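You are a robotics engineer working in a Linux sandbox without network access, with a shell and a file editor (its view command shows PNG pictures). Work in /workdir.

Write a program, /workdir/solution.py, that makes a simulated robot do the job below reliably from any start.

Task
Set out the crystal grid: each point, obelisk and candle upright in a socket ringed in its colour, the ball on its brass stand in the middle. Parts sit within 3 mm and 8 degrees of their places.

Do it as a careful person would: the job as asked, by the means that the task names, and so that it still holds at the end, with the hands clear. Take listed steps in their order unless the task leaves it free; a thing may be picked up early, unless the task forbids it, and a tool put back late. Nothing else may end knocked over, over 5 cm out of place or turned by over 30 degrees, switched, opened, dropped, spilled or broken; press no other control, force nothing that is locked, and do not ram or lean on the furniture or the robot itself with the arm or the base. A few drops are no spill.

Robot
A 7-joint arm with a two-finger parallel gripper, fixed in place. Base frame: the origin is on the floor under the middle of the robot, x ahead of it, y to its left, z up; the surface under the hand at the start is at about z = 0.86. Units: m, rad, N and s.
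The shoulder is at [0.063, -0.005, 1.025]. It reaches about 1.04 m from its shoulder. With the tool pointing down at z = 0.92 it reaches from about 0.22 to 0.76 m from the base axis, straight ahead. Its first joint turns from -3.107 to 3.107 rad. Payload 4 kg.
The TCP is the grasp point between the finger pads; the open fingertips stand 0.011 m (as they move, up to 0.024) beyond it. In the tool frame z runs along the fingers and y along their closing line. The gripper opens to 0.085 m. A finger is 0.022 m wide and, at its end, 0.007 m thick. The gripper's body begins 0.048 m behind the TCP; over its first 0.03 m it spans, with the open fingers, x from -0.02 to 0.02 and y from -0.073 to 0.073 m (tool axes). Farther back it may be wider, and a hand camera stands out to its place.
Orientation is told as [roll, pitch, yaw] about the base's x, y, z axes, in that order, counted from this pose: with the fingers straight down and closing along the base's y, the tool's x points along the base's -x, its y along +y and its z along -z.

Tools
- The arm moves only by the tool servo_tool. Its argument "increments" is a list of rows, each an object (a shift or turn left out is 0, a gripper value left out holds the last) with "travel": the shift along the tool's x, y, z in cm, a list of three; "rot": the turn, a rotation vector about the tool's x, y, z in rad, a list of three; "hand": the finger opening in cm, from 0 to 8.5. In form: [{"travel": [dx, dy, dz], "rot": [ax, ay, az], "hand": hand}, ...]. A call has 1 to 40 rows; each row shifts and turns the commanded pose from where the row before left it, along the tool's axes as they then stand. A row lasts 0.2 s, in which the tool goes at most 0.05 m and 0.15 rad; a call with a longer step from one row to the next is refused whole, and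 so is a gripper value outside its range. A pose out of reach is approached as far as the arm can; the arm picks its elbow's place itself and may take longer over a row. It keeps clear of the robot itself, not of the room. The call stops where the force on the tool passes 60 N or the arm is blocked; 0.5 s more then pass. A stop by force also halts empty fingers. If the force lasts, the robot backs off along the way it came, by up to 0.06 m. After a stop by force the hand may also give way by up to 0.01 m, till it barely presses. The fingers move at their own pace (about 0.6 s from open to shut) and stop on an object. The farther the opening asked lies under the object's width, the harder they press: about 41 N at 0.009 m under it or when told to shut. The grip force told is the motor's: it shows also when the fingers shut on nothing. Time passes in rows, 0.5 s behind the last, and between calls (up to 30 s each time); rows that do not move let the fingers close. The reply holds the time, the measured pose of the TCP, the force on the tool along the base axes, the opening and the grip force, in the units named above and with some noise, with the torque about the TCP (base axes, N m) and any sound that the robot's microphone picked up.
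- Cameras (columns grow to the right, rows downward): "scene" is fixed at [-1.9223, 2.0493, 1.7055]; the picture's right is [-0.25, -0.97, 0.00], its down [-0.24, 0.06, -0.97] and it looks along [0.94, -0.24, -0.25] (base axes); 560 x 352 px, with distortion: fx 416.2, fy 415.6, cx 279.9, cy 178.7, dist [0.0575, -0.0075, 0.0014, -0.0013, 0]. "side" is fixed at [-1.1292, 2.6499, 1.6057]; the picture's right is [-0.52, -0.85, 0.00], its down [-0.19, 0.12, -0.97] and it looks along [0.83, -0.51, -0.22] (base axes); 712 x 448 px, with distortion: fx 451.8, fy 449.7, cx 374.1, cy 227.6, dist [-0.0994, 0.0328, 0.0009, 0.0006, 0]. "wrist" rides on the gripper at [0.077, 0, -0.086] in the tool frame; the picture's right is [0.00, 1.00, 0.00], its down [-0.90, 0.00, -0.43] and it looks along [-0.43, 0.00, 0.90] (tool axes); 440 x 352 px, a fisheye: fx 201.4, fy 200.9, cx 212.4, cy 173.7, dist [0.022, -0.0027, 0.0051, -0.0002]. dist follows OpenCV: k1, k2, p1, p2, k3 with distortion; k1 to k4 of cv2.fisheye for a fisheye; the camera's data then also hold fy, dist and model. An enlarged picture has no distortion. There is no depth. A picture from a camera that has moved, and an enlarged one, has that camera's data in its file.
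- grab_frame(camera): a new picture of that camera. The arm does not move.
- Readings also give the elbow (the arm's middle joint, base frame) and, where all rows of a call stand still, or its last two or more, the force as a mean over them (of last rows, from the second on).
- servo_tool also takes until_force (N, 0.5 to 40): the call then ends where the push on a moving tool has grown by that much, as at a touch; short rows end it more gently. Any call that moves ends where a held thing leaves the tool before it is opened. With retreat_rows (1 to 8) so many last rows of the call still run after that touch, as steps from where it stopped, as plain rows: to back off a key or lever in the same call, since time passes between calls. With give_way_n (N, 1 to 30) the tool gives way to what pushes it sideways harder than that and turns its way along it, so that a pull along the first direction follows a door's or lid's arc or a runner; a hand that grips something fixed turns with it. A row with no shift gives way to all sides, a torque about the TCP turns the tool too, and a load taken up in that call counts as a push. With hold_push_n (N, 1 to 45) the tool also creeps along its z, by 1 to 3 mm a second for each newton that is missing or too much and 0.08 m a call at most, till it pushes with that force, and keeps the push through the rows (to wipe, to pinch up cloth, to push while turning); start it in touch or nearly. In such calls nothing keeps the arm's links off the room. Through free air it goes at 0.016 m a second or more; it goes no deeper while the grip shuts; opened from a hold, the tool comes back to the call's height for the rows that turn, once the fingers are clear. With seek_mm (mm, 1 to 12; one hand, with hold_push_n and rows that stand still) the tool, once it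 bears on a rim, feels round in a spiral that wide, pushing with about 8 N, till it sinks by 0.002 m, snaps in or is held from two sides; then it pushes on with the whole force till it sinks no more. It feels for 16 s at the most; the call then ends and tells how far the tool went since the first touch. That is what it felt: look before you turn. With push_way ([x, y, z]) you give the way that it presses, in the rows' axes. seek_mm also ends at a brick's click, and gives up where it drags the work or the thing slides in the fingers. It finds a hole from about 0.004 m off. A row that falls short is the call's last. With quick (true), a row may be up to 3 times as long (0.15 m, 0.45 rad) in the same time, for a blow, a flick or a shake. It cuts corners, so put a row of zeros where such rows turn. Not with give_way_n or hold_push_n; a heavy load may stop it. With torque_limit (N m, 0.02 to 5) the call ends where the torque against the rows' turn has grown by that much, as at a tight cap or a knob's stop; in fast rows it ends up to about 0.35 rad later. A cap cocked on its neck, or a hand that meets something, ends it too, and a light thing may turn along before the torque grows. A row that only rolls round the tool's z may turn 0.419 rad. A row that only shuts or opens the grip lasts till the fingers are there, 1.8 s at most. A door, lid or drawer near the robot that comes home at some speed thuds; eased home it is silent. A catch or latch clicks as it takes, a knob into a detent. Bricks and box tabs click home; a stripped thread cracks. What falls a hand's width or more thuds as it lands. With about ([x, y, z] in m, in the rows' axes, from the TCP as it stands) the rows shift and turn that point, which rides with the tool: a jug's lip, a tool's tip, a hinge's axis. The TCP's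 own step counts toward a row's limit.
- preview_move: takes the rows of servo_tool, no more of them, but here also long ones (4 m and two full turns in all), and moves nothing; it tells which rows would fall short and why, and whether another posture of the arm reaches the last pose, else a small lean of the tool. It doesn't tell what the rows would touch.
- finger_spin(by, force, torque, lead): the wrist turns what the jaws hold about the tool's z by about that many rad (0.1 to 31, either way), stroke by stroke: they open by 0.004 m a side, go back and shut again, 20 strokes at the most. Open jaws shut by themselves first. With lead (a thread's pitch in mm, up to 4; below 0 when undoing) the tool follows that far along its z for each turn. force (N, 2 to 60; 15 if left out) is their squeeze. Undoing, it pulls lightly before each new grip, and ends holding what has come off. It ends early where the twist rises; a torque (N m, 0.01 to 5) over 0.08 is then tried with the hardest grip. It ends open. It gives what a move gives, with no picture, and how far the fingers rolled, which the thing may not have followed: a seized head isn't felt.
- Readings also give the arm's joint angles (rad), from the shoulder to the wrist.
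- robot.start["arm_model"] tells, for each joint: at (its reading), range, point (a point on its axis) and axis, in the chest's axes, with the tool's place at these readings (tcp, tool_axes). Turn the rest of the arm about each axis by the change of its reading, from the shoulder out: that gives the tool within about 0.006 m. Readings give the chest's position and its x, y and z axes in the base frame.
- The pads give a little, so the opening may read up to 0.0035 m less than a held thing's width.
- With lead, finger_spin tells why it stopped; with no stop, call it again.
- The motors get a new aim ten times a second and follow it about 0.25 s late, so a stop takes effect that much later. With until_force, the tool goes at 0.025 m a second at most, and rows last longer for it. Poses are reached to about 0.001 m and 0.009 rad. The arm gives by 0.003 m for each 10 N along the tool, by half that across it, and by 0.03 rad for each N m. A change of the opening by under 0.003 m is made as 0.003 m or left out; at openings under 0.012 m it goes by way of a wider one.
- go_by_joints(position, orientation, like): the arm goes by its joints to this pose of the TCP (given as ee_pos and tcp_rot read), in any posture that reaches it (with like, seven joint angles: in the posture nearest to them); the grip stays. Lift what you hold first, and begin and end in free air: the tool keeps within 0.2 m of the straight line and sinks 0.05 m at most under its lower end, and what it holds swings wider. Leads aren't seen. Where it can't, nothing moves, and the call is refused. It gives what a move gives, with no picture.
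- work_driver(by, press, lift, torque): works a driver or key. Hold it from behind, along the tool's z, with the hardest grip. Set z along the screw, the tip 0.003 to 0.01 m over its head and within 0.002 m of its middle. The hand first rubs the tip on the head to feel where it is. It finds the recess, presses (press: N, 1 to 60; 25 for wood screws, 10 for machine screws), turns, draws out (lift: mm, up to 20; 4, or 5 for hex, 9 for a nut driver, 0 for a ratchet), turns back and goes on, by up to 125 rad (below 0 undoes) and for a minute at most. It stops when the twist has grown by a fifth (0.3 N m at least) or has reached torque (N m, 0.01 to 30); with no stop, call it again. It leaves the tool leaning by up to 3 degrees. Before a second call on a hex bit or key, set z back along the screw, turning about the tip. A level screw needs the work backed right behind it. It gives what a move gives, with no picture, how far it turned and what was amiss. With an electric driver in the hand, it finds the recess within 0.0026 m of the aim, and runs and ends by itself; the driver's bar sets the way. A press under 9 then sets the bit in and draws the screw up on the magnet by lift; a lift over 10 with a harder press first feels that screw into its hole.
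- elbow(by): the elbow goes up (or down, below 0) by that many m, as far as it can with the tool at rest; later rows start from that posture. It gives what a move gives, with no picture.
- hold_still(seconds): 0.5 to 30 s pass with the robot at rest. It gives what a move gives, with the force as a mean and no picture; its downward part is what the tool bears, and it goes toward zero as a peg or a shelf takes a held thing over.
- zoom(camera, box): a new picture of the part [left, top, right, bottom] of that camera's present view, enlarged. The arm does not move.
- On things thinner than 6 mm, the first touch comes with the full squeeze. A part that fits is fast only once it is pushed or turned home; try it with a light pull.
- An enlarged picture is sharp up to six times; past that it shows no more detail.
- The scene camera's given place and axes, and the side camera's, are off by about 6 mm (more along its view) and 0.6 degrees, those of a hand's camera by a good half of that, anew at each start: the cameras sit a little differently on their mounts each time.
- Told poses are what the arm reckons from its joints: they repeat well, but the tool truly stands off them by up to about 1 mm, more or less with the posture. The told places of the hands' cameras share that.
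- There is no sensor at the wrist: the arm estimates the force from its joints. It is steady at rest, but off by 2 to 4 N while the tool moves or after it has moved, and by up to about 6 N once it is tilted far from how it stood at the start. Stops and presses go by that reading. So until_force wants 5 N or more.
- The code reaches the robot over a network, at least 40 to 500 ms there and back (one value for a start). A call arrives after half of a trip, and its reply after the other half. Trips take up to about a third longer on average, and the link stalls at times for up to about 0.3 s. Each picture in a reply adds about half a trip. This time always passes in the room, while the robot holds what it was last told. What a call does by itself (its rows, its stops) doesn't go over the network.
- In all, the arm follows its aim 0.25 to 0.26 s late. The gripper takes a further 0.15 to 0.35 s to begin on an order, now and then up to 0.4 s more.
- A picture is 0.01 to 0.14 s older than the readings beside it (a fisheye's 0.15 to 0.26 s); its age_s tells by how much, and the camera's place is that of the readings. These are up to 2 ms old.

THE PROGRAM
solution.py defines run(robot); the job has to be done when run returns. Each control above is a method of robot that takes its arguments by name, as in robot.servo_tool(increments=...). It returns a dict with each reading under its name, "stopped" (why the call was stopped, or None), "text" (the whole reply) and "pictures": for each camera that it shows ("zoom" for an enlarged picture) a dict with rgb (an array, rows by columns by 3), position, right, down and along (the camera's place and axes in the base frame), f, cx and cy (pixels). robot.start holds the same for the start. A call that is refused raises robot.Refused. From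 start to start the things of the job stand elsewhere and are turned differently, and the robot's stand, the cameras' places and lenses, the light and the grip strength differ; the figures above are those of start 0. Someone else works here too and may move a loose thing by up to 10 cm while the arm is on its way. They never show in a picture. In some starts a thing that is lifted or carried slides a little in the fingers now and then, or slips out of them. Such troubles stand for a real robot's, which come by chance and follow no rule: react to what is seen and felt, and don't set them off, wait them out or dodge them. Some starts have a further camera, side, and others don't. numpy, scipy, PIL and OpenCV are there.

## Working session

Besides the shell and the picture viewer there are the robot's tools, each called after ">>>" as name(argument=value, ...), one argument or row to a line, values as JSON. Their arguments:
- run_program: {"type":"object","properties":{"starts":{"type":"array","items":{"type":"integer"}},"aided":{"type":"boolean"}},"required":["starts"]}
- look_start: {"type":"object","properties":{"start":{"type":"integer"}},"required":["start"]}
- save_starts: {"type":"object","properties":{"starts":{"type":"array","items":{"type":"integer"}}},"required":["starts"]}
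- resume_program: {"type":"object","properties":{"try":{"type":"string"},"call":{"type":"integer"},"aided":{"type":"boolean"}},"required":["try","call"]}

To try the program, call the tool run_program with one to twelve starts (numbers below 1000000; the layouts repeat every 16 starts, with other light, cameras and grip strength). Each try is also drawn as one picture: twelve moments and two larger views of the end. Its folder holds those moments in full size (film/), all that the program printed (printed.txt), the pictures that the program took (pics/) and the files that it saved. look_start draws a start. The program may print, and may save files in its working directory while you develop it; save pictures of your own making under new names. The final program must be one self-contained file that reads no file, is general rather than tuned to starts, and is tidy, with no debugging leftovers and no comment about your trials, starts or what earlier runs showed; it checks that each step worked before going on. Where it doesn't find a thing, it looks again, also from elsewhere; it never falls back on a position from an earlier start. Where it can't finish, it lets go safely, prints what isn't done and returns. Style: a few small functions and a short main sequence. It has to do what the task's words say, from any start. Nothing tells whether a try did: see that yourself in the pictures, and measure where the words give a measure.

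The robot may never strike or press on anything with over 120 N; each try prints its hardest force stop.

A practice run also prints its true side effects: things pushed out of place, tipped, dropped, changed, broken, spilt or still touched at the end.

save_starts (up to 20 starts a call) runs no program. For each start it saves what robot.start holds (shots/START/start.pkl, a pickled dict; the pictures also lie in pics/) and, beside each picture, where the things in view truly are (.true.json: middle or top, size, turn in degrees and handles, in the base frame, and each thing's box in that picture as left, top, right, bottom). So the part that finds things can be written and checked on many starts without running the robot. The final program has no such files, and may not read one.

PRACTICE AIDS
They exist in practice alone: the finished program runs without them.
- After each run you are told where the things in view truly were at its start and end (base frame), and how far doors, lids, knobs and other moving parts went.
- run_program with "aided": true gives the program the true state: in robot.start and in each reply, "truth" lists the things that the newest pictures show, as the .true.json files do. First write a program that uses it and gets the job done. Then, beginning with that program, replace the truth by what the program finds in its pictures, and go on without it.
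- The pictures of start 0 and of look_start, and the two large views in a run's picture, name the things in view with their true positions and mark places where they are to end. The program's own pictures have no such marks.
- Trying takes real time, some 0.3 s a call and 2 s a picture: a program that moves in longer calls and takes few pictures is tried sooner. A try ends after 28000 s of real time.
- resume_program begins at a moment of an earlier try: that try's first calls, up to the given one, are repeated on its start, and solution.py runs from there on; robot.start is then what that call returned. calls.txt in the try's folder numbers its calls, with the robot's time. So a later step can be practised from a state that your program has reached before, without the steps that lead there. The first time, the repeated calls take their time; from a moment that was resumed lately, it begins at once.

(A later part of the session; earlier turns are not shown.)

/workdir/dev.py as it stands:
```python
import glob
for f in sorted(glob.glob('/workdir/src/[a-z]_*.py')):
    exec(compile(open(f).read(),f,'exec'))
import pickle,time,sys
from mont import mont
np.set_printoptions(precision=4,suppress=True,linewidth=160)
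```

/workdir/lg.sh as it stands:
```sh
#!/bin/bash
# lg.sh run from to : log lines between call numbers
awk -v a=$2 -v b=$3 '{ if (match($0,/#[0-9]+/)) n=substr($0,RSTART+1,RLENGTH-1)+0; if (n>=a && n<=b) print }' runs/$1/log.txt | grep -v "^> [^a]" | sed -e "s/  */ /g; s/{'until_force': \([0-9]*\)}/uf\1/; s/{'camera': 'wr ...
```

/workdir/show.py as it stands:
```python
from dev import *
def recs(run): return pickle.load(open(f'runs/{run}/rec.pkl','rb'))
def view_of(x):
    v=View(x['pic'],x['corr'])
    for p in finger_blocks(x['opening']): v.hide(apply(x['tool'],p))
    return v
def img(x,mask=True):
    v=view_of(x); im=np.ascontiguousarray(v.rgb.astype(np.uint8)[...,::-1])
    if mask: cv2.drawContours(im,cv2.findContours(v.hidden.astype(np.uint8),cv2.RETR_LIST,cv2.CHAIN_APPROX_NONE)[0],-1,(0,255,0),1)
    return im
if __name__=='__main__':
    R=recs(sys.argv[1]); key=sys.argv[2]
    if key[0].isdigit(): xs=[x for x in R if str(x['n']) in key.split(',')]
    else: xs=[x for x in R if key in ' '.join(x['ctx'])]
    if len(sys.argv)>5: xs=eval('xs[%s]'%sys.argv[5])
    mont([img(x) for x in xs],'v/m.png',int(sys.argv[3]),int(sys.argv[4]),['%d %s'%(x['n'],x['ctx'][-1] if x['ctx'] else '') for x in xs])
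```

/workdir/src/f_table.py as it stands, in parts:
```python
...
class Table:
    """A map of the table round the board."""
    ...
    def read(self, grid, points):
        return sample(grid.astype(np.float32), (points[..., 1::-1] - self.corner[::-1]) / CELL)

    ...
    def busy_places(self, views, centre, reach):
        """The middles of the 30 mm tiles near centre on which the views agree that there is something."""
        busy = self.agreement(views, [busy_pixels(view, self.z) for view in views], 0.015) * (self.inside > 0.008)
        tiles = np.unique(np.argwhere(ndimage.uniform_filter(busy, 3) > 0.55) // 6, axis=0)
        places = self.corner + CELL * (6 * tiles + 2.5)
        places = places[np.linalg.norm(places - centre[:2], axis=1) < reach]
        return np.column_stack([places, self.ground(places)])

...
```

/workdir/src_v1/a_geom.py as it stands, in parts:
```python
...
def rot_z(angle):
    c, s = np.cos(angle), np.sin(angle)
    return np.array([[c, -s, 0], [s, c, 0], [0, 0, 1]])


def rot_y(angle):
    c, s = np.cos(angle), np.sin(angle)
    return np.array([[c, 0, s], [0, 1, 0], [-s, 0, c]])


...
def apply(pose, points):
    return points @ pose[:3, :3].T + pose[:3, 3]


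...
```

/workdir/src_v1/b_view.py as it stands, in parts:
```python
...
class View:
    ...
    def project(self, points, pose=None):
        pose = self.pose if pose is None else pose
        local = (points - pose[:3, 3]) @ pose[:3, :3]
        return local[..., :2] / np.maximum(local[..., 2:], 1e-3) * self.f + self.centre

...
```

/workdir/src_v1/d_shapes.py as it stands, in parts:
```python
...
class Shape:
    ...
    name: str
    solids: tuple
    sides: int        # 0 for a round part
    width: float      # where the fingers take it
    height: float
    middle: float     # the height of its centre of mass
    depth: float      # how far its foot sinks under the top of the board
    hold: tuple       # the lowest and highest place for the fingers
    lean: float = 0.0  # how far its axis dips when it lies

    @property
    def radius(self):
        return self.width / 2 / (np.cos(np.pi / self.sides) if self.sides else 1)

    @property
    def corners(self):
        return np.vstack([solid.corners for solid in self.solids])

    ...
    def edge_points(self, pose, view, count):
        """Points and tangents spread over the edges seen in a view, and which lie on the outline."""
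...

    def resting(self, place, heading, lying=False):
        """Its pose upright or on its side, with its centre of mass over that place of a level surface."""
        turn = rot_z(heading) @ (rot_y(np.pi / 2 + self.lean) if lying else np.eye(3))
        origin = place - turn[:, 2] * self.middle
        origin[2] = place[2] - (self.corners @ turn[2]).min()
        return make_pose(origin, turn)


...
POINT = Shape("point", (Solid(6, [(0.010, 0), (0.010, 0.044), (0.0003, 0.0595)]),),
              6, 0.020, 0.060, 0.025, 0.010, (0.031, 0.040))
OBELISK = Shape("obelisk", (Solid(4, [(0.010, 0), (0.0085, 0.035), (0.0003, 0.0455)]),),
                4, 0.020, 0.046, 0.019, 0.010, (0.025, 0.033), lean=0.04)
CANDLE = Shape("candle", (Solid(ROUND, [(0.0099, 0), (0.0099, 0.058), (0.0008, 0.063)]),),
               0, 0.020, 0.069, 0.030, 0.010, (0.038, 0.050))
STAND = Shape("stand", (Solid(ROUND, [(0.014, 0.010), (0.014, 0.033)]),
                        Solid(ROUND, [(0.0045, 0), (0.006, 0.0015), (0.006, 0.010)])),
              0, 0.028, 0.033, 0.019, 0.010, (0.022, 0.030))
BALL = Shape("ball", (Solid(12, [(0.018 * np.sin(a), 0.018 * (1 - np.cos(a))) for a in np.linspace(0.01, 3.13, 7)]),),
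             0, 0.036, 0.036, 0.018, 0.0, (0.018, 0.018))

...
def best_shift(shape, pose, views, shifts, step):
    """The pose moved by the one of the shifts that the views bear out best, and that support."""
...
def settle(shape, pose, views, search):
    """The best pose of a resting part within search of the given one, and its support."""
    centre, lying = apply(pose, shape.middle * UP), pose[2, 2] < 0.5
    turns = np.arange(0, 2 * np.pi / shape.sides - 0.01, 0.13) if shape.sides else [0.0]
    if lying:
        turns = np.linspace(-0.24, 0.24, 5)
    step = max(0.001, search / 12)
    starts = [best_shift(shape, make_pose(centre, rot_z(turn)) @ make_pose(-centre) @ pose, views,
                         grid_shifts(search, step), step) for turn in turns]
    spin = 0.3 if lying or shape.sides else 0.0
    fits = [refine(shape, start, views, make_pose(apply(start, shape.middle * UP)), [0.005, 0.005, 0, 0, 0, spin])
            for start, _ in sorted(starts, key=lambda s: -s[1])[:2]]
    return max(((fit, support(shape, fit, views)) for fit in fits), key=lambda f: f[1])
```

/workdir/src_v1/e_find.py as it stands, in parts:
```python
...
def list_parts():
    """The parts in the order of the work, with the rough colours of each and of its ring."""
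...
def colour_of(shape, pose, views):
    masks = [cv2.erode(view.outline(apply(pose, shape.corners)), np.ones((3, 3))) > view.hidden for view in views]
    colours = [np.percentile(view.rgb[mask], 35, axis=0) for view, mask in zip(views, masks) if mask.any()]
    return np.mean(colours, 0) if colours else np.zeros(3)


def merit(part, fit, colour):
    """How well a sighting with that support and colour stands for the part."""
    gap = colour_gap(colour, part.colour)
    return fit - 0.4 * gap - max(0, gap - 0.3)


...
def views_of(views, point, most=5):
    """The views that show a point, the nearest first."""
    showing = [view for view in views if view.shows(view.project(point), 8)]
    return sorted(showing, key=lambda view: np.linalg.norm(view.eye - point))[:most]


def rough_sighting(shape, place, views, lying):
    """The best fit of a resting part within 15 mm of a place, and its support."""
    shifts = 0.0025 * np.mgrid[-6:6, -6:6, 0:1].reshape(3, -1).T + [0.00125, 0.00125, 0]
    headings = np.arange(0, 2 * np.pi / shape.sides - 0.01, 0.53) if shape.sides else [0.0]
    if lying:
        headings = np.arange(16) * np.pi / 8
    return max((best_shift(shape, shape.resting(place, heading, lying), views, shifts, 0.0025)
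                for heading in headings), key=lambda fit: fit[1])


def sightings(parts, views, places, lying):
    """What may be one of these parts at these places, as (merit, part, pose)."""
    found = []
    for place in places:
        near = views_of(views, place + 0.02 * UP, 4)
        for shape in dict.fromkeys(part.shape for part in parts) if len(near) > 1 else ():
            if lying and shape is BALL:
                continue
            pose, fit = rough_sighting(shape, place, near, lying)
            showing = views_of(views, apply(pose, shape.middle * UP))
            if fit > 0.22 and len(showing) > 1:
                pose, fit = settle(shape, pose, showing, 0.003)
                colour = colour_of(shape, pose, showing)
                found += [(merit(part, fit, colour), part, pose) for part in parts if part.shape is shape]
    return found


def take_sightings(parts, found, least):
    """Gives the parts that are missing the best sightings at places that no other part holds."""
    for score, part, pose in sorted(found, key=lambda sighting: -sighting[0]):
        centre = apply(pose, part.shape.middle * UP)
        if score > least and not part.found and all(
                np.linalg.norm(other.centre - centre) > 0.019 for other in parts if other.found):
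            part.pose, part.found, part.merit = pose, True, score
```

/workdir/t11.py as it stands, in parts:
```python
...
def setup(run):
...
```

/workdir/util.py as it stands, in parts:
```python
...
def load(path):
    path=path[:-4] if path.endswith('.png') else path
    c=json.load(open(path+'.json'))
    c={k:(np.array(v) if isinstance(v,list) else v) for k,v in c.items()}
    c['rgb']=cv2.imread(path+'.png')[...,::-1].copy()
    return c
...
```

View /workdir/v/m.png

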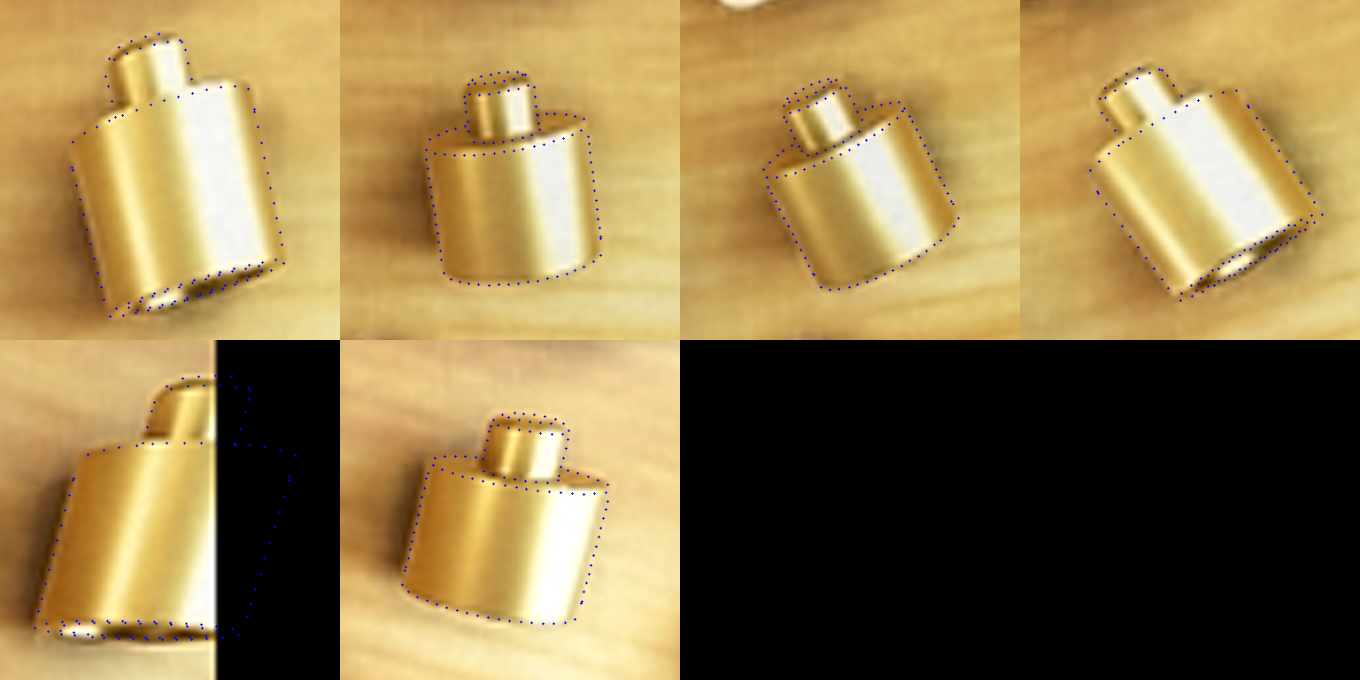

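```bash
cd /workdir && python - <<'E'
s=open('src/d_shapes.py').read()
s=s.replace("""    lean: float = 0.0  # how far its axis dips when it lies
""","""    falls: tuple      # the angles of its axis from the vertical at which it can rest after a fall
""")
s=s.replace('''    def resting(self, place, heading, lying=False):
        """Its pose upright or on its side, with its centre of mass over that place of a level surface."""
        turn = rot_z(heading) @ (rot_y(np.pi / 2 + self.lean) if lying else np.eye(3))
''','''    def resting(self, place, heading, fall=0.0):
        """Its pose upright or fallen, with its centre of mass over that place of a level surface."""
        turn = rot_z(heading) @ rot_y(fall)
''')
s=s.replace("(0.031, 0.040))","(0.031, 0.040), (np.pi / 2,))").replace("lean=0.04)","(np.pi / 2 + 0.04,))").replace("(0.038, 0.050))","(0.038, 0.050), (np.pi / 2,))").replace("(0.022, 0.030))","(0.022, 0.030), (np.pi / 2, np.pi))").replace("(0.018, 0.018))","(0.018, 0.018), ())")
s=s.replace("pose[2, 2] < 0.5\n","abs(pose[2, 2]) < 0.5\n")
open('src/d_shapes.py','w').write(s)
s=open('src/e_find.py').read()
s=s.replace("def rough_sighting(shape, place, views, lying):","def rough_sighting(shape, place, views, fall):").replace("""    if lying:
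        headings = np.arange(16) * np.pi / 8
    return max((best_shift(shape, shape.resting(place, heading, lying),""","""    if np.sin(fall) > 0.5:
        headings = np.arange(16) * np.pi / 8
    return max((best_shift(shape, shape.resting(place, heading, fall),""")
i=s.index("def sightings("); j=s.index("def take_sightings")
s=s[:i]+'''def sightings(parts, views, places, fallen):
    """What may be one of these parts at these places, as (merit, part, pose)."""
    stances = [(shape, fall) for shape in dict.fromkeys(part.shape for part in parts)
               for fall in (shape.falls if fallen else [0.0])]
    found = []
    for place in places:
        near = views_of(views, place + 0.02 * UP, 4)
        for shape, fall in stances if len(near) > 1 else ():
            pose, fit = rough_sighting(shape, place, near, fall)
            showing = views_of(views, apply(pose, shape.middle * UP))
            if fit > (0.17 if fallen else 0.22) and len(showing) > 1:
                rough = fit
                pose, fit = settle(shape, pose, showing, 0.003)
                colour = colour_of(shape, pose, showing)
                DBG.append((shape.name, fall, rough, fit, colour, apply(pose, shape.middle * UP)))
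                found += [(merit(part, fit, colour), part, pose) for part in parts if part.shape is shape]
    return found


DBG = []
'''+s[j:]
open('src/e_find.py','w').write(s)
E
cat > t14.py <<'E'
from t11 import *
for run in sys.argv[1:]:
    R,B,wide,vs=setup(run); T=Table(B,wide+vs); parts=list_parts()
    for p,(a,b) in zip(parts,pickle.load(open(f'runs/{run}/map.pkl','rb'))[3]): p.pose,p.found,p.merit=a,b,0
    places=T.busy_places(vs,B[:3,3],0.6); t0=time.time(); DBG.clear()
    sightings([parts[12],parts[6]],vs,places,True)
    print(run,len(places),'%.0fs'%(time.time()-t0),len(DBG))
    for part in parts[12],parts[6]:
      out=[(merit(part,f,c),fall,r,f,c,ce) for n,fall,r,f,c,ce in DBG if n==part.shape.name and all(np.linalg.norm(o.centre-ce)>0.019 for o in parts if o.found)]
      for o in sorted(out,key=lambda o:-o[0])[:4]: print('  ',part.name,'%.2f fall %.1f rough %.2f fit %.2f'%o[:4],o[4].round(),o[5].round(3))
E
python t14.py 009_start7 009_start0 009_start6 > /tmp/a & python t14.py 009_start2 009_start4 009_start5 >/tmp/b; wait; cat /tmp/a /tmp/b
```

```text
009_start7 370 60s 277
   stand 0.33 fall 1.6 rough 0.23 fit 0.39 [196. 161.  82.] [ 0.554 -0.072  0.874]
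   stand 0.24 fall 1.6 rough 0.21 fit 0.27 [179. 136.  64.] [ 0.551 -0.068  0.874]
   stand 0.21 fall 3.1 rough 0.27 fit 0.35 [190. 162. 101.] [ 0.537 -0.144  0.874]
   stand 0.21 fall 3.1 rough 0.33 fit 0.35 [190. 162. 102.] [ 0.537 -0.144  0.874]
   obelisk 0.30 fall 1.6 rough 0.24 fit 0.32 [133. 118. 102.] [ 0.86  -0.182  0.869]
   obelisk 0.26 fall 1.6 rough 0.24 fit 0.28 [133. 126. 112.] [ 0.859 -0.204  0.869]
   obelisk 0.26 fall 1.6 rough 0.26 fit 0.30 [120. 100.  81.] [ 0.867 -0.161  0.869]
   obelisk 0.25 fall 1.6 rough 0.23 fit 0.29 [156. 153. 139.] [ 0.844 -0.272  0.869]
009_start0 413 60s 313
   stand 0.16 fall 1.6 rough 0.18 fit 0.24 [187. 148.  80.] [0.253 0.165 0.873]
   stand 0.14 fall 1.6 rough 0.17 fit 0.20 [225. 175.  88.] [-0.037  0.487  0.873]
   stand 0.14 fall 3.1 rough 0.29 fit 0.34 [182. 154. 102.] [0.529 0.021 0.873]
   stand 0.12 fall 1.6 rough 0.18 fit 0.22 [178. 147.  86.] [0.284 0.135 0.873]
   obelisk 0.27 fall 1.6 rough 0.22 fit 0.29 [107. 101.  92.] [0.309 0.167 0.889]
   obelisk 0.26 fall 1.6 rough 0.26 fit 0.34 [60. 51. 46.] [-0.034  0.435  0.869]
   obelisk 0.26 fall 1.6 rough 0.23 fit 0.27 [137. 124. 114.] [0.379 0.29  0.889]
   obelisk 0.26 fall 1.6 rough 0.21 fit 0.28 [174. 156. 137.] [0.276 0.192 0.869]
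009_start6 375 47s 314
   stand 0.17 fall 3.1 rough 0.26 fit 0.30 [168. 138.  88.] [ 0.571 -0.156  0.874]
   stand 0.15 fall 1.6 rough 0.21 fit 0.20 [164. 124.  62.] [ 0.644 -0.123  0.874]
   stand 0.13 fall 1.6 rough 0.21 fit 0.20 [180. 142.  78.] [ 0.63  -0.042  0.874]
   stand 0.10 fall 3.1 rough 0.18 fit 0.20 [126.  97.  58.] [ 0.905 -0.112  0.874]
   obelisk 0.30 fall 1.6 rough 0.19 fit 0.31 [115. 107.  94.] [0.486 0.086 0.889]
   obelisk 0.29 fall 1.6 rough 0.31 fit 0.36 [229. 215. 184.] [ 0.634 -0.082  0.869]
   obelisk 0.29 fall 1.6 rough 0.22 fit 0.31 [116. 108.  95.] [0.486 0.086 0.889]
   obelisk 0.29 fall 1.6 rough 0.18 fit 0.30 [117. 109.  96.] [0.486 0.086 0.889]
009_start2 420 68s 318
   stand 0.17 fall 1.6 rough 0.20 fit 0.24 [236. 190.  99.] [0.429 0.102 0.874]
   stand 0.15 fall 1.6 rough 0.24 fit 0.23 [216. 164.  92.] [0.57  0.139 0.874]
   stand 0.12 fall 3.1 rough 0.20 fit 0.22 [173. 131.  80.] [0.845 0.081 0.874]
   stand 0.10 fall 1.6 rough 0.18 fit 0.22 [253. 222. 128.] [0.381 0.239 0.874]
   obelisk 0.30 fall 1.6 rough 0.25 fit 0.36 [168. 139. 108.] [0.77  0.686 0.869]
   obelisk 0.29 fall 1.6 rough 0.31 fit 0.40 [45. 38. 31.] [0.77  0.697 0.869]
   obelisk 0.29 fall 1.6 rough 0.23 fit 0.34 [167. 134. 108.] [0.782 0.691 0.869]
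   obelisk 0.29 fall 1.6 rough 0.21 fit 0.34 [102. 101.  99.] [0.48  0.177 0.869]
009_start4 364 51s 276
   stand 0.17 fall 1.6 rough 0.19 fit 0.22 [153. 115.  58.] [ 0.559 -0.094  0.874]
   stand 0.17 fall 1.6 rough 0.20 fit 0.24 [188. 149.  81.] [0.616 0.021 0.874]
   stand 0.13 fall 3.1 rough 0.22 fit 0.19 [145. 108.  55.] [ 0.558 -0.094  0.874]
   stand 0.13 fall 1.6 rough 0.22 fit 0.30 [230. 202. 126.] [ 0.831 -0.265  0.874]
   obelisk 0.33 fall 1.6 rough 0.33 fit 0.40 [90. 79. 57.] [ 0.485 -0.129  0.869]
   obelisk 0.31 fall 1.6 rough 0.25 fit 0.32 [132. 122. 109.] [ 0.886 -0.085  0.869]
   obelisk 0.28 fall 1.6 rough 0.31 fit 0.37 [64. 52. 38.] [0.843 0.571 0.869]
   obelisk 0.24 fall 1.6 rough 0.20 fit 0.26 [118. 113. 101.] [0.474 0.15  0.889]
009_start5 387 49s 286
   stand 0.13 fall 1.6 rough 0.18 fit 0.21 [201. 156.  89.] [0.648 0.062 0.875]
   stand 0.11 fall 3.1 rough 0.26 fit 0.35 [225. 199. 133.] [ 0.581 -0.05   0.875]
   stand 0.11 fall 3.1 rough 0.35 fit 0.36 [225. 199. 134.] [ 0.581 -0.05   0.875]
   stand 0.04 fall 1.6 rough 0.17 fit 0.14 [224. 184. 105.] [0.664 0.068 0.875]
   obelisk 0.28 fall 1.6 rough 0.26 fit 0.30 [154. 145. 125.] [ 0.897 -0.145  0.87 ]
   obelisk 0.28 fall 1.6 rough 0.24 fit 0.29 [138. 124. 118.] [ 0.91  -0.046  0.87 ]
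   obelisk 0.27 fall 1.6 rough 0.24 fit 0.29 [145. 137. 123.] [ 0.907 -0.068  0.87 ]
   obelisk 0.26 fall 1.6 rough 0.30 fit 0.35 [254. 253. 227.] [0.644 0.025 0.87 ]
```

```bash
cd /workdir && ./lg.sh 007_start3 135 139; ./lg.sh 007_start3 217 221; ./lg.sh 007_start1 176 179;  ./lg.sh 007_start1 202 205; ./lg.sh 009_start4 81 85; grep -h "< lower_into" runs/009*/log.txt | awk '{print $4,$5,$7,$8,$9,$10,$11}' | tr '\n' ';' | cut -c1-3500; sed -n 135,139p runs/007_start3/calls.txt | cut -c1-200
```

```text
 #135 zoom box [156, 141, 268, 253]}
< measure_hold 0.1s dhold [-0.17 -0.07 1.12] r[ 0.42 0.47 -0.06] dboard [-0.41 -0.48 0.28] fits [0.88 0.97]
 #136 t293 servo n1 p [529.5 -54.5 930.9] err [-0.19 0.25 0.14] F [ 0. 0. -0.5] open 20.2 g 23.4 q1 0.11 
 #137 t295 servo n14 uf8 p [530.4 -54.3 925.8] err [ 0.71 0.45 21.04] F [-0.9 -0.9 -0.4] open 20.2 g 23.4 q1 0.11 row 6: the force on the tool changed by as much as was asked; the commanded 
 TEXT ft_torque: [-0.05, -0.04, 0.13] | joints allow a turn about the tool's z of: [2.443, -5.585] | row 6: the force on the tool changed by as much as was asked; the commanded pose now lies
 #138 t296 servo n1 3.2 p [530.4 -54.4 925.9] err [ 0. -0.1 0.1] F [-0.7 -1.1 0. ] open 32.0 g 0.1 q1 0.11 
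 #139 t298 servo n4 p [530.3 -54.6 990. ] err [-0.1 -0.3 0.72] F [ 0.2 1.5 -1. ] open 32.0 g 0.0 q1 0.12 
< insert 0.2s goal [529.31 -53.87 866.82] r[ -0. -0. -124.76]
< advance 0.6s 
> advance:jasper point
< choose_move 0.0s cost 0.32 tilt 0 q[-0.53 0.89 0. 0.91 -0. 1.34 -0.29] goalq[-0.11 0.62 0. 1.42 -0. 1.09 0.55]
 #217 zoom box [156, 137, 268, 249]}
< measure_hold 0.1s dhold [-0.76 0.42 -0.43] r[ 0.08 0.61 -0.03] dboard [ 0.24 -0.58 0.61] fits [0.7 0.96]
 #218 t511 servo n1 p [501.6 -97.9 937.9] err [ 1.23 -0.45 -0.05] F [-0.4 -0.1 -1.2] open 20.2 g 23.8 q1 -0.07 
 #219 t513 servo n14 uf8 p [501.5 -97.9 932.5] err [ 1.13 -0.45 20.55] F [-0.2 1.4 -0.9] open 20.2 g 24.0 q1 -0.07 row 6: the force on the tool changed by as much as was asked; the commanded
 TEXT ft_torque: [-0.27, 0.3, 0.21] | joints allow a turn about the tool's z of: [3.142, -5.061] | row 6: the force on the tool changed by as much as was asked; the commanded pose now lies o
 #220 t514 servo n1 3.2 p [501.6 -97.9 932.6] err [0.1 0. 0.1] F [ 0. 1.3 -1.3] open 31.7 g 0.1 q1 -0.07 
 #221 t515 servo n3 p [501.6 -97.9 989.8] err [0.1 0. 0.5] F [0. 1.2 0. ] open 31.7 g 0.1 q1 -0.06 
< insert 0.1s goal [500.23 -96.62 867.15] r[ 0. 0. -49.82]
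< advance 0.7s 
> advance:candle
< choose_move 0.2s cost 0.00 tilt 0 q[ 0.27 0.7 0. 1.28 -0. 1.16 -0. ] goalq[-0.03 0.8 0. 1.06 -0. 1.28 -0.05]
 #176 zoom box [159, 150, 271, 262]}
< measure_hold 0.1s dhold [-0.02 -0.32 0.83] r[ 0.17 0.32 -0. ] dboard [ 0.46 -0.62 0.16] fits [0.94 0.94]
 #177 t379 servo n1 p [612.1 134.9 927.4] err [ 0.81 0.04 -1.02] F [ 0.1 1.2 -0.2] open 18.0 g 28.0 q1 0.38 
 #178 t381 servo n14 uf8 p [611.9 135.1 924. ] err [ 0.61 0.24 21.58] F [-0.8 2.2 -0.1] open 18.0 g 28.2 q1 0.38 row 7: the force on the tool changed by as much as was asked; the commanded p
 TEXT ft_torque: [-0.34, -0.02, -0.15] | joints allow a turn about the tool's z of: [2.967, -4.538] | row 7: the force on the tool changed by as much as was asked; the commanded pose now lie
 #179 t382 servo n1 3.2 p [612. 135.1 924. ] err [0.1 0. 0. ] F [-0.4 2.2 0.1] open 32.0 g 0.0 q1 0.38 
 #202 zoom box [159, 141, 271, 253]}
< measure_hold 0.1s dhold [-0.79 -0.27 -0.06] r[-0.04 0.57 0.02] dboard [-0.41 -0.11 0.46] fits [0.77 0.97]
 #203 t441 servo n1 p [513.6 -49.3 936.9] err [-0.06 0.06 0.57] F [1.6 1.1 1.1] open 20.0 g 28.0 q1 -0.06 
 #204 t443 servo n14 uf8 p [513.7 -49.2 930.6] err [ 0.04 0.16 20.27] F [0.3 1.6 2. ] open 20.0 g 27.8 q1 -0.06 row 7: the force on the tool changed by as much as was asked; the commanded po
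 TEXT ft_torque: [-0.13, 0.16, 0.13] | joints allow a turn about the tool's z of: [3.491, -4.712] | row 7: the force on the tool changed by as much as was asked; the commanded pose now lies 
 #205 t444 servo n1 3.2 p [513.7 -49.2 930.6] err [0. 0. 0.] F [0.3 1.6 1.8] open 31.7 g 0.3 q1 -0.06 
 #81 t161 servo n1 p [627.7 166. 931.9] err [-0.65 0.54 0.7 ] F [ 0.2 1.1 -2.1] open 20.0 g 31.7 q1 0.42 
 #82 t162 servo n1 p [628.8 164.8 928.7] err [-0.4 -0.26 0.5 ] F [ 2.7 -0.5 -0.2] open 20.0 g 31.9 q1 0.42 
 #83 t165 servo n13 uf8 p [628.9 165.4 923.7] err [-0.05 -0.47 13.5 ] F [ 1. -1. -0.6] open 20.0 g 31.7 q1 0.42 row 7: FORCE
 #84 t173 servo n2 {'hold_push_n': 10, 'seek_mm': 3, 'push_way': [np.float64(0.003999989333341867), np.float64(-0.0019999826666989334), np.float64(0.9999900000273332)]} p [626. 164.1 915.6] 
 TEXT mean force: [0.82, -0.58, 6.08] | the tool went since the first touch: [-0.0025, -0.0011, 0.0002] | row 2: it sank and bears again, or is held from two sides; the commanded pose is now
< lower_into 0.0s point True foot [-1.43 -0.97 0.4 ]
 #85 t175 servo n1 3.2 p [626. 164.2 915.5] err [ 0. 0.1 -0.1] F [ 2.8 0.8 -0.5] open 31.9 g 0.1 q1 0.42 
point True [0.39 0.6 0.78]  ;point True [ 0.13 -0.17 -0.25] ;point True [-0.57 -0.17 0.4 ] ;point True [-0.1 0.94 0.23]  ;point True [0.12 0.06 0.98]  ;point True [-0.36 -0.04 0.73]  ;obelisk True [0.55 0.74 0.4 ] ;obelisk True [-0.53 -0.21 1.19]  ;obelisk True [-0.01 -0.31 1.46]  ;candle True [-0.07 -1.55 -0.53]  ;candle True [ 0.14 -0.03 -0.38] ;candle True [-0.39 0.2 -0.62]  ;stand True [-0.08 -0.31 1.01]  ;ball True [0.4 0.72 0.61]  ;point True [0.18 0.01 0.32]  ;point True [ 0.06 -0.34 0.02] ;point True [-0.32 0.28 -0.07]  ;point True [-0.01 0.47 0.14]  ;point True [ 0.04 -0.56 0.45] ;point True [-0.37 -0.16 0.18]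  ;obelisk True [-0.1 0. -0.61]  ;obelisk True [-0.24 0.37 -0.78]  ;obelisk True [ 0.37 0.08 -0.85] ;candle True [-1.47 -1.12 -0.1 ] ;candle True [-0.04 -0.19 -0.57]  ;candle True [-0.87 0.55 -0.64]  ;stand True [-0.03 0.05 0.92]  ;ball True [ 0.32 0.67 -0.19] ;point True [-1.43 -0.97 0.4 ] ;point True [ 0.22 0.14 -0.25] ;point True [-2.84 -0.64 0.14]  ;point True [-0.32 0.35 0.32]  ;point True [0.46 0.14 0.93]  ;point True [-0.21 -0.45 -0.13]  ;obelisk True [ 0.57 -0.24 -0.64] ;obelisk True [ 0.2 0.35 -0.69] ;obelisk True [-0.46 0.2 0.34]  ;candle True [-0.02 0.57 -0.54]  ;candle True [-0.79 -0.31 -0.04]  ;ball True [-0.25 -0.49 0.21]  ;point True [ 0.37 -0.06 1.62] ;point True [ 0.13 -0.18 0.67] ;point True [-0.76 0.2 0.93]  ;point True [0.22 0.05 0.48]  ;point True [0.04 0.36 0.54]  ;point True [0.08 0.05 0.52]  ;obelisk True [ 1.18 0.34 -0.41] ;point True [ 0.67 -0.21 0.51] ;point True [-0.14 0.11 0.44]  ;point True [0.41 0.76 0.57]  ;point True [-1.31 -1.29 0.31]  ;point True [-1.2 -1.63 0.42]  ;point True [-0.44 0.34 0.25]  ;obelisk True [ 0.05 -0.69 -0.4 ];obelisk True [-0.59 0.1 -0.04]  ;obelisk True [0.53 0.2 0.15]  ;candle True [0.67 0.32 0.01]  ;candle True [ 0.05 0.01 -0.61] ;candle True [ 5.55 1.58 -6.19] ;stand True [-1.94 -0.8 0.14]  ;ball True [-0.3 0.38 0.36]  ;point True [-0.55 0.08 0.54]  ;point True [0.22 0.26 0.78]  ;point True [-0.6 0.19 0.68]  ;point True [ 0.09 -0.24 0.36] ;point True [0.18 0.29 1.04]  ;obelisk True [0.77 0.49 0.56]  ;obelisk True [-0.21 -0.34 0.8 ] ;obelisk True [-0.24 0.39 0.54]  ;candle True [ 0.45 -0.07 -0.32] ;candle True [ 0.23 0. -0.14] ;candle True [ 0.02 0.08 -0.35] ;
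135 291.7 s zoom
136 292.9 s servo_tool
137 294.8 s servo_tool
138 296.2 s servo_tool
139 297.7 s servo_tool
```

```bash
cd /workdir && cat > solution.py <<'E'
import numpy as np
from scipy.spatial.transform import Rotation
def run(robot):
    s=robot.start; p0=np.array(s['ee_pos'])
    R=Rotation.from_euler('xyz',s['tcp_rot']).as_matrix()@np.diag([-1.,1,-1])
    d=R.T@[0,0,-1]
    for f in (12,16,22):
        r=robot.servo_tool(increments=[{'travel':list(0.12*d)}]*14,until_force=f)
        print(f,(1000*(np.array(r['ee_pos'])-p0)).round(1),r['wrist_force'],(r['stopped'] or '')[:18],round(r['time_s']-s['time_s'],1))
        if r['ee_pos'][2]<p0[2]-0.005: break
E
```

```text
(no output)
```

>>> resume_program(
  try="007_start3",
  call=137,
  aided=true,
)

```text
start 3: the program ran to its end; ended at 298 s after 1 calls; force stops 0; side effects: cg blue is still touched; picture: runs/011_start3/film.png
truly, at the start (base frame, m): amethyst point middle [0.529, 0.31, 0.89], turned 158.0 degrees; rose quartz point middle [0.411, -0.353, 0.89], turned -92.0 degrees; citrine point middle [0.55, 0.182, 0.89], turned -169.0 degrees; aventurine point middle [0.46, -0.345, 0.89], turned -15.0 degrees; sodalite point middle [0.636, 0.186, 0.89], turned -71.0 degrees; jasper point middle [0.608, -0.319, 0.89], turned -76.0 degrees; agate obelisk middle [0.515, -0.22, 0.883], turned 4.0 degrees; spell candle middle [0.6, 0.146, 0.891], turned -143.0 degrees; agate obelisk middle [0.593, 0.225, 0.883], turned 23.0 degrees; spell candle middle [0.504, -0.173, 0.891], turned -102.0 degrees; agate obelisk middle [0.743, 0.044, 0.883], turned 137.0 degrees; spell candle middle [0.562, -0.262, 0.891], turned 176.0 degrees; crystal ball middle [0.429, -0.284, 0.878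], turned -111.0 degrees; grid board middle [0.559, -0.011, 0.87], turned -95.0 degrees
truly, at the end (base frame, m): amethyst point middle [0.611, -0.016, 0.9], turned 55.0 degrees; rose quartz point middle [0.589, 0.032, 0.9], turned 55.0 degrees; citrine point middle [0.538, 0.035, 0.9], turned 115.0 degrees; aventurine point middle [0.507, -0.007, 0.9], turned -125.0 degrees; sodalite point middle [0.53, -0.054, 0.9], turned 115.0 degrees; jasper point middle [0.608, -0.319, 0.89], turned -76.0 degrees; agate obelisk middle [0.515, -0.22, 0.883], turned 4.0 degrees; spell candle middle [0.6, 0.146, 0.891], turned -143.0 degrees; agate obelisk middle [0.593, 0.225, 0.883], turned 23.0 degrees; spell candle middle [0.504, -0.173, 0.891], turned -102.0 degrees; agate obelisk middle [0.743, 0.044, 0.883], turned 137.0 degrees; spell candle middle [0.562, -0.262, 0.891], turned 176.0 degrees; ball stand middle [0.658, -0.227, 0.876], turned 158.0 degrees; crystal ball middle [0.429, -0.284, 0.878], turned -111.0 degrees; grid board middle [0.559, -0.011, 0.87], turned -95.0 degrees; stand block middle [0.583, -0.199, 0.867], turned -95.0 degrees
truly, parts that move: cauldron handle turns from 0 (shut) to 207 (open) degrees: -0 at the start, -0 to -0 on the way, -0 at the end
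12 [-0.2 -0.3 -8.3] [-2.2, 1.2, 1.2] stopped in row 14: 3.5
```

>>> resume_program(
  try="007_start3",
  call=219,
  aided=true,
)

```text
start 3: the program ran to its end; ended at 520 s after 3 calls; force stops 0; side effects: cg candle1 is still touched; picture: runs/012_start3/film.png
truly, at the start (base frame, m): amethyst point middle [0.529, 0.31, 0.89], turned 158.0 degrees; rose quartz point middle [0.411, -0.353, 0.89], turned -92.0 degrees; citrine point middle [0.55, 0.182, 0.89], turned -169.0 degrees; aventurine point middle [0.46, -0.345, 0.89], turned -15.0 degrees; sodalite point middle [0.636, 0.186, 0.89], turned -71.0 degrees; jasper point middle [0.608, -0.319, 0.89], turned -76.0 degrees; agate obelisk middle [0.515, -0.22, 0.883], turned 4.0 degrees; spell candle middle [0.6, 0.146, 0.891], turned -143.0 degrees; agate obelisk middle [0.593, 0.225, 0.883], turned 23.0 degrees; spell candle middle [0.504, -0.173, 0.891], turned -102.0 degrees; agate obelisk middle [0.743, 0.044, 0.883], turned 137.0 degrees; spell candle middle [0.562, -0.262, 0.891], turned 176.0 degrees; crystal ball middle [0.429, -0.284, 0.878], turned -111.0 degrees; grid board middle [0.559, -0.011, 0.87], turned -95.0 degrees
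truly, at the end (base frame, m): amethyst point middle [0.611, -0.016, 0.9], turned 55.0 degrees; rose quartz point middle [0.589, 0.032, 0.9], turned 55.0 degrees; citrine point middle [0.538, 0.035, 0.9], turned 115.0 degrees; aventurine point middle [0.507, -0.007, 0.9], turned -125.0 degrees; sodalite point middle [0.53, -0.054, 0.9], turned 115.0 degrees; jasper point middle [0.581, -0.058, 0.9], turned 175.0 degrees; agate obelisk middle [0.604, -0.105, 0.893], turned 115.0 degrees; spell candle middle [0.6, 0.146, 0.891], turned -143.0 degrees; agate obelisk middle [0.619, 0.074, 0.893], turned -125.0 degrees; spell candle middle [0.501, -0.097, 0.911], turned -151.0 degrees; agate obelisk middle [0.456, -0.003, 0.893], turned -95.0 degrees; spell candle middle [0.515, 0.083, 0.901], turned 39.0 degrees; ball stand middle [0.658, -0.227, 0.876], turned 158.0 degrees; crystal ball middle [0.429, -0.284, 0.878], turned -111.0 degrees; grid board middle [0.56, -0.011, 0.87], turned -95.0 degrees; stand block middle [0.583, -0.199, 0.867], turned -95.0 degrees
12 [0.  0.1 0. ] [0.3, 1.5, -1.4] stopped in row 7:  2.1
16 [-0.2  0.2 -0.3] [-0.1, 1.1, -1.5] stopped in row 8:  4.5
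22 [-0.7  0.3 -0.5] [0.0, 1.4, -1.2] stopped in row 11: 7.5
```

>>> resume_program(
  try="009_start4",
  call=83,
  aided=true,
)

```text
start 4: the program ran to its end; ended at 169 s after 1 calls; force stops 0; side effects: cg purple is still touched; picture: runs/013_start4/film.png
truly, at the start (base frame, m): amethyst point middle [0.494, 0.382, 0.89], turned 180.0 degrees; rose quartz point middle [0.667, -0.221, 0.89], turned -16.0 degrees; citrine point middle [0.55, 0.382, 0.89], turned 175.0 degrees; aventurine point middle [0.599, -0.232, 0.89], turned -96.0 degrees; sodalite point middle [0.533, 0.455, 0.89], turned -125.0 degrees; jasper point middle [0.556, -0.037, 0.89], turned 47.0 degrees; agate obelisk middle [0.498, -0.041, 0.883], turned -6.0 degrees; spell candle middle [0.598, 0.431, 0.891], turned -178.0 degrees; agate obelisk middle [0.741, 0.31, 0.883], turned 54.0 degrees; spell candle middle [0.798, 0.082, 0.891], turned 112.0 degrees; agate obelisk middle [0.647, 0.384, 0.883], turned 128.0 degrees; spell candle middle [0.492, -0.14, 0.891], turned 17.0 degrees; ball stand middle [0.56, -0.118, 0.876], turned 170.0 degrees; crystal ball middle [0.647, -0.124, 0.878], turned -149.0 degrees; grid board middle [0.576, 0.161, 0.87], turned -85.0 degrees
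truly, at the end (base frame, m): amethyst point middle [0.628, 0.165, 0.9], turned 126.0 degrees; rose quartz point middle [0.667, -0.221, 0.89], turned -16.0 degrees; citrine point middle [0.55, 0.382, 0.89], turned 175.0 degrees; aventurine point middle [0.599, -0.232, 0.89], turned -96.0 degrees; sodalite point middle [0.533, 0.455, 0.89], turned -125.0 degrees; jasper point middle [0.556, -0.037, 0.89], turned 47.0 degrees; agate obelisk middle [0.498, -0.041, 0.883], turned -6.0 degrees; spell candle middle [0.598, 0.431, 0.891], turned -178.0 degrees; agate obelisk middle [0.741, 0.31, 0.883], turned 54.0 degrees; spell candle middle [0.798, 0.082, 0.891], turned 112.0 degrees; agate obelisk middle [0.647, 0.384, 0.883], turned 128.0 degrees; spell candle middle [0.492, -0.14, 0.891], turned 17.0 degrees; crystal ball middle [0.647, -0.124, 0.878], turned -149.0 degrees; grid board middle [0.576, 0.161, 0.87], turned -85.0 degrees; stand block middle [0.633, -0.02, 0.867], turned -85.0 degrees; black salt jar middle [0.781, 0.009, 0.902], turned -96.0 degrees
truly, parts that move: cauldron handle turns from 0 (shut) to 207 (open) degrees: -0 at the start, -0 to -0 on the way, -0 at the end
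12 [-0.2 -0.2 -7.9] [1.2, 1.2, 0.8] stopped in row 14: 3.8
```

```bash
cd /workdir && grep -H "measure_hold.*\(candle\|stand\|ball\)" runs/009*/log.txt | sed 's/runs.//; s/.log.txt:< measure_hold//; s/  */ /g' | cut -c1-170; cat > t15.py <<'E'
from show import *
SH={s.name:s for s in (POINT,OBELISK,CANDLE,STAND,BALL)}
def holds(kind):
    for run in sorted(glob.glob('runs/009*')):
        for x in recs(run[5:]):
            if x.get('shape')==kind: yield run[-6:],x
def crop(v,shape,pose,k=2.2):
    pts=v.project(shape.edge_points(pose,v,90)[0]); c=(pts.min(0)+pts.max(0))/2; h=110
    M=np.array([[k,0,-k*(c[0]-h*.7)],[0,k,-k*(c[1]-h)]]); im=cv2.warpAffine((255*(v.rgb/255)**0.6).astype(np.uint8)[...,::-1].copy(),M,(int(1.4*h*k),int(2*h*k)),flags=cv2.INTER_CUBIC)
    for q in pts@M[:,:2].T+M[:,2]: cv2.circle(im,tuple(q.round().astype(int).tolist()),1,(0,255,0),-1)
    return im
if __name__=='__main__':
    kind=sys.argv[1]; xs=list(holds(kind)); xs=eval('xs[%s]'%sys.argv[2])
    ims=[crop(view_of(x),SH[kind],x['tool']@x['hold1']) for r,x in xs]
    while len(ims)%4: ims.append(ims[0]*0)
    cv2.imwrite('v/m.png',np.vstack([np.hstack(ims[i:i+4]) for i in range(0,len(ims),4)])); print([(r,x['n']) for r,x in xs])
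E
python t15.py candle 3:11
```

```text
009_start0 0.1s candle dfoot [-0.58 0.09 0.82] drot [-0.2 -0.59 0. ] fit 0.83 true [0.39 0.51 2.35] tilt 0
009_start0 0.1s candle dfoot [-0.68 -0.02 1. ] drot [ 0.14 -0.74 -0. ] fit 0.78 true [-0.17 -0. 1.12] tilt 0
009_start0 0.1s candle dfoot [-0.92 -0.14 0.62] drot [ 0.04 -0.82 0. ] fit 0.82 true [0.64 0.1 1.54] tilt 0
009_start0 0.1s stand dfoot [ 0.54 -0.01 0.73] drot [0.01 1.1 0. ] fit 0.79 true [0.22 0.87 0.94] tilt 2
009_start0 0.1s ball dfoot [0.59 0.1 0.63] drot [-0. 0.03 0. ] fit 0.93 true [0.46 1.27 0.45] tilt 1
009_start2 0.1s candle dfoot [-0.7 0.44 0.23] drot [ 0.21 -0.78 0. ] fit 0.81 true [0.67 0.97 0.98] tilt 1
009_start2 0.1s candle dfoot [-0.78 0.19 0.37] drot [ 0.11 -0.77 0. ] fit 0.83 true [0.9 0.26 0.61] tilt 0
009_start2 0.1s candle dfoot [-0.88 -0.01 -0.12] drot [ 0.36 -0.88 0. ] fit 0.85 true [-0.17 0.68 0.52] tilt 0
009_start2 0.1s stand dfoot [0.31 0.22 0.47] drot [-0.09 0.26 0.01] fit 0.72 true [0.17 0.34 0.66] tilt 0
009_start2 0.1s ball dfoot [ 0.46 0.58 -0.05] drot [-0. -0.04 -0. ] fit 0.92 true [-0.04 0.71 -0.21] tilt 0
009_start4 0.1s candle dfoot [-0.49 0.37 0.59] drot [ 0.02 -0.49 -0. ] fit 0.74 true [ 0.06 -0.58 1.01] tilt 0
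009_start4 0.1s candle dfoot [-0.61 0.17 -0.16] drot [ 0. -0.26 0. ] fit 0.96 true [-0.21 -0.56 1.16] tilt 0
009_start4 0.1s stand dfoot [ 0.3 0.08 -0.42] drot [ 0.07 0.37 -0. ] fit 0.91 true [-0.97 1.05 0.54] tilt 0
009_start4 0.1s stand dfoot [ 0.86 0.19 14.5 ] drot [ 0.01 4.74 -0.01] fit 0.65 true [-0.5 2.75 5.62] tilt 1
009_start4 0.1s ball dfoot [-0.35 0.3 0.14] drot [0.01 0.09 0. ] fit 0.95 true [ 0.21 0.16 -0.15] tilt 0
009_start4 0.1s ball dfoot [ 3.75 0.33 -1.16] drot [-0.03 17.56 0. ] fit 0.79 true [ 0.6 -0.75 0.07] tilt 93
009_start6 0.1s candle dfoot [-0.35 -0.24 -0.04] drot [-0.03 -0.6 -0. ] fit 0.92 true [0.16 0.48 0.55] tilt 0
009_start6 0.1s candle dfoot [-0.72 -0.09 0.4 ] drot [ 0.06 -0.74 -0. ] fit 0.77 true [0.81 0.7 0.86] tilt 0
009_start6 0.1s candle dfoot [-2.96 0.18 6.34] drot [-0.11 4.35 -0. ] fit 0.65 true [-4.87 -1.7 6.17] tilt 0
009_start6 0.1s stand dfoot [ 0.54 0.19 -0.12] drot [-0.13 0.25 0. ] fit 0.96 true [ 1.04 1.18 -0.16] tilt 0
009_start6 0.1s ball dfoot [ 0.26 -0.13 -0.4 ] drot [-0. -0.03 -0. ] fit 0.93 true [ 0.39 0.43 -0.24] tilt 0
009_start7 0.1s candle dfoot [-0.78 -0.03 0.12] drot [ 0.27 -0.69 0. ] fit 0.86 true [ 0.32 -0.25 0.83] tilt 0
009_start7 0.1s candle dfoot [-0.45 0.2 0.57] drot [ 0.11 -0.49 0. ] fit 0.74 true [ 0.13 -0.23 0.57] tilt 0
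009_start7 0.1s candle dfoot [-0.1 0.16 0.88] drot [-0.17 -0.03 -0.02] fit 0.92 true [-0.25 -0.27 0.67] tilt 0
[('start2', 219), ('start2', 235), ('start2', 251), ('start4', 218), ('start4', 233), ('start6', 220), ('start6', 235), ('start6', 251)]
```

View /workdir/v/m.png

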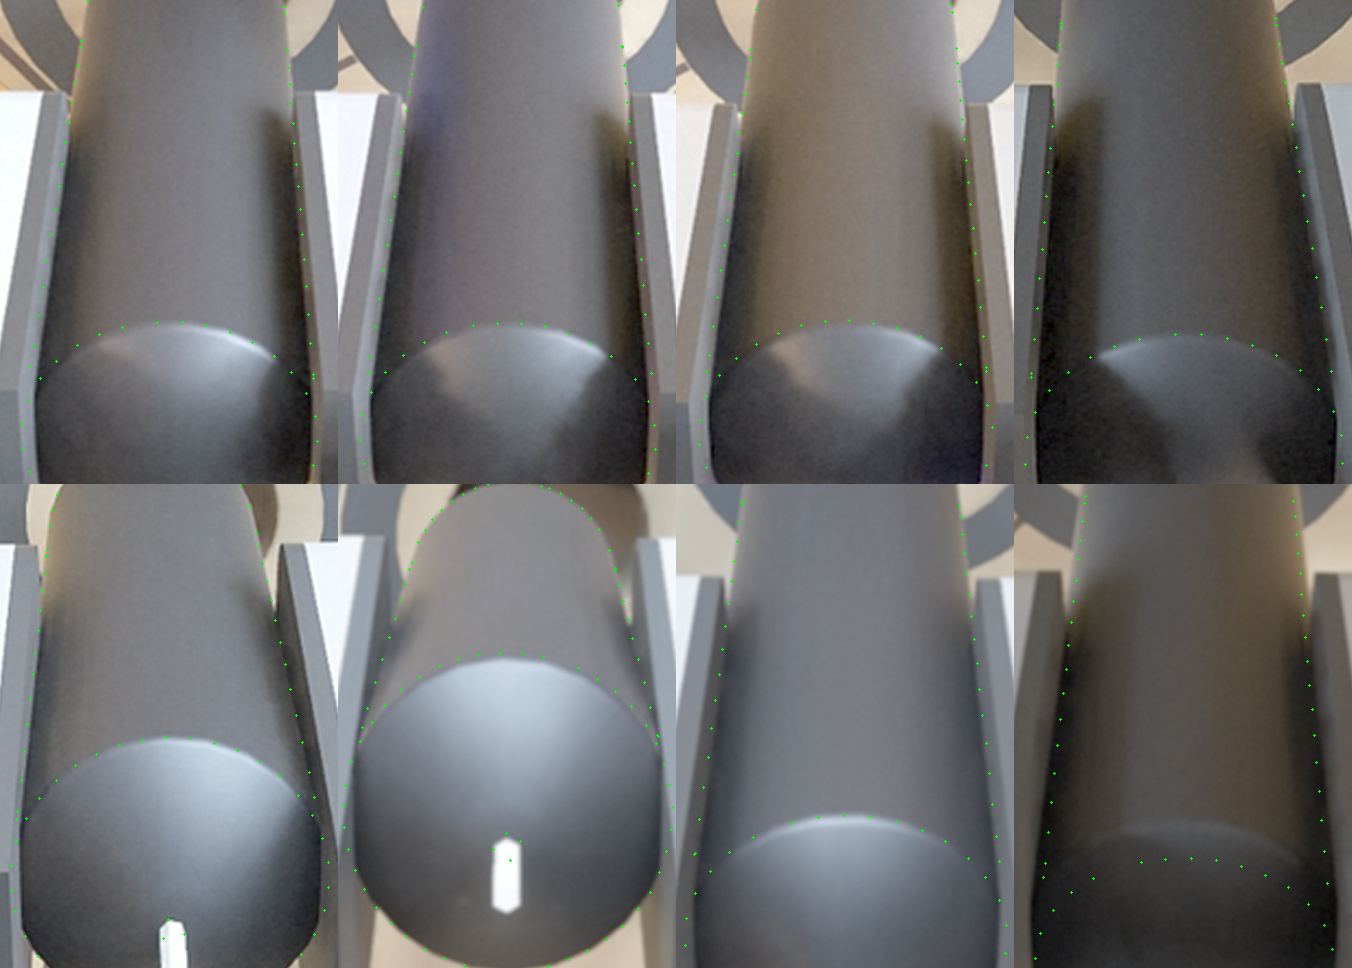

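```bash
cd /workdir && python - <<'E'
s=open('t15.py').read()
s=s.replace("def crop(v,shape,pose,k=2.2):","def crop(v,shape,pose,k=1.0):").replace("; h=110","; h=240")
s=s.replace("    return im\n","    cv2.drawContours(im,cv2.findContours(cv2.warpAffine(v.hidden,M,im.shape[1::-1]).astype(np.uint8),cv2.RETR_LIST,cv2.CHAIN_APPROX_NONE)[0],-1,(255,0,255),1)\n    return im\n")
open('t15.py','w').write(s)
E
python t15.py candle 3:11
```

```text
[('start2', 219), ('start2', 235), ('start2', 251), ('start4', 218), ('start4', 233), ('start6', 220), ('start6', 235), ('start6', 251)]
```

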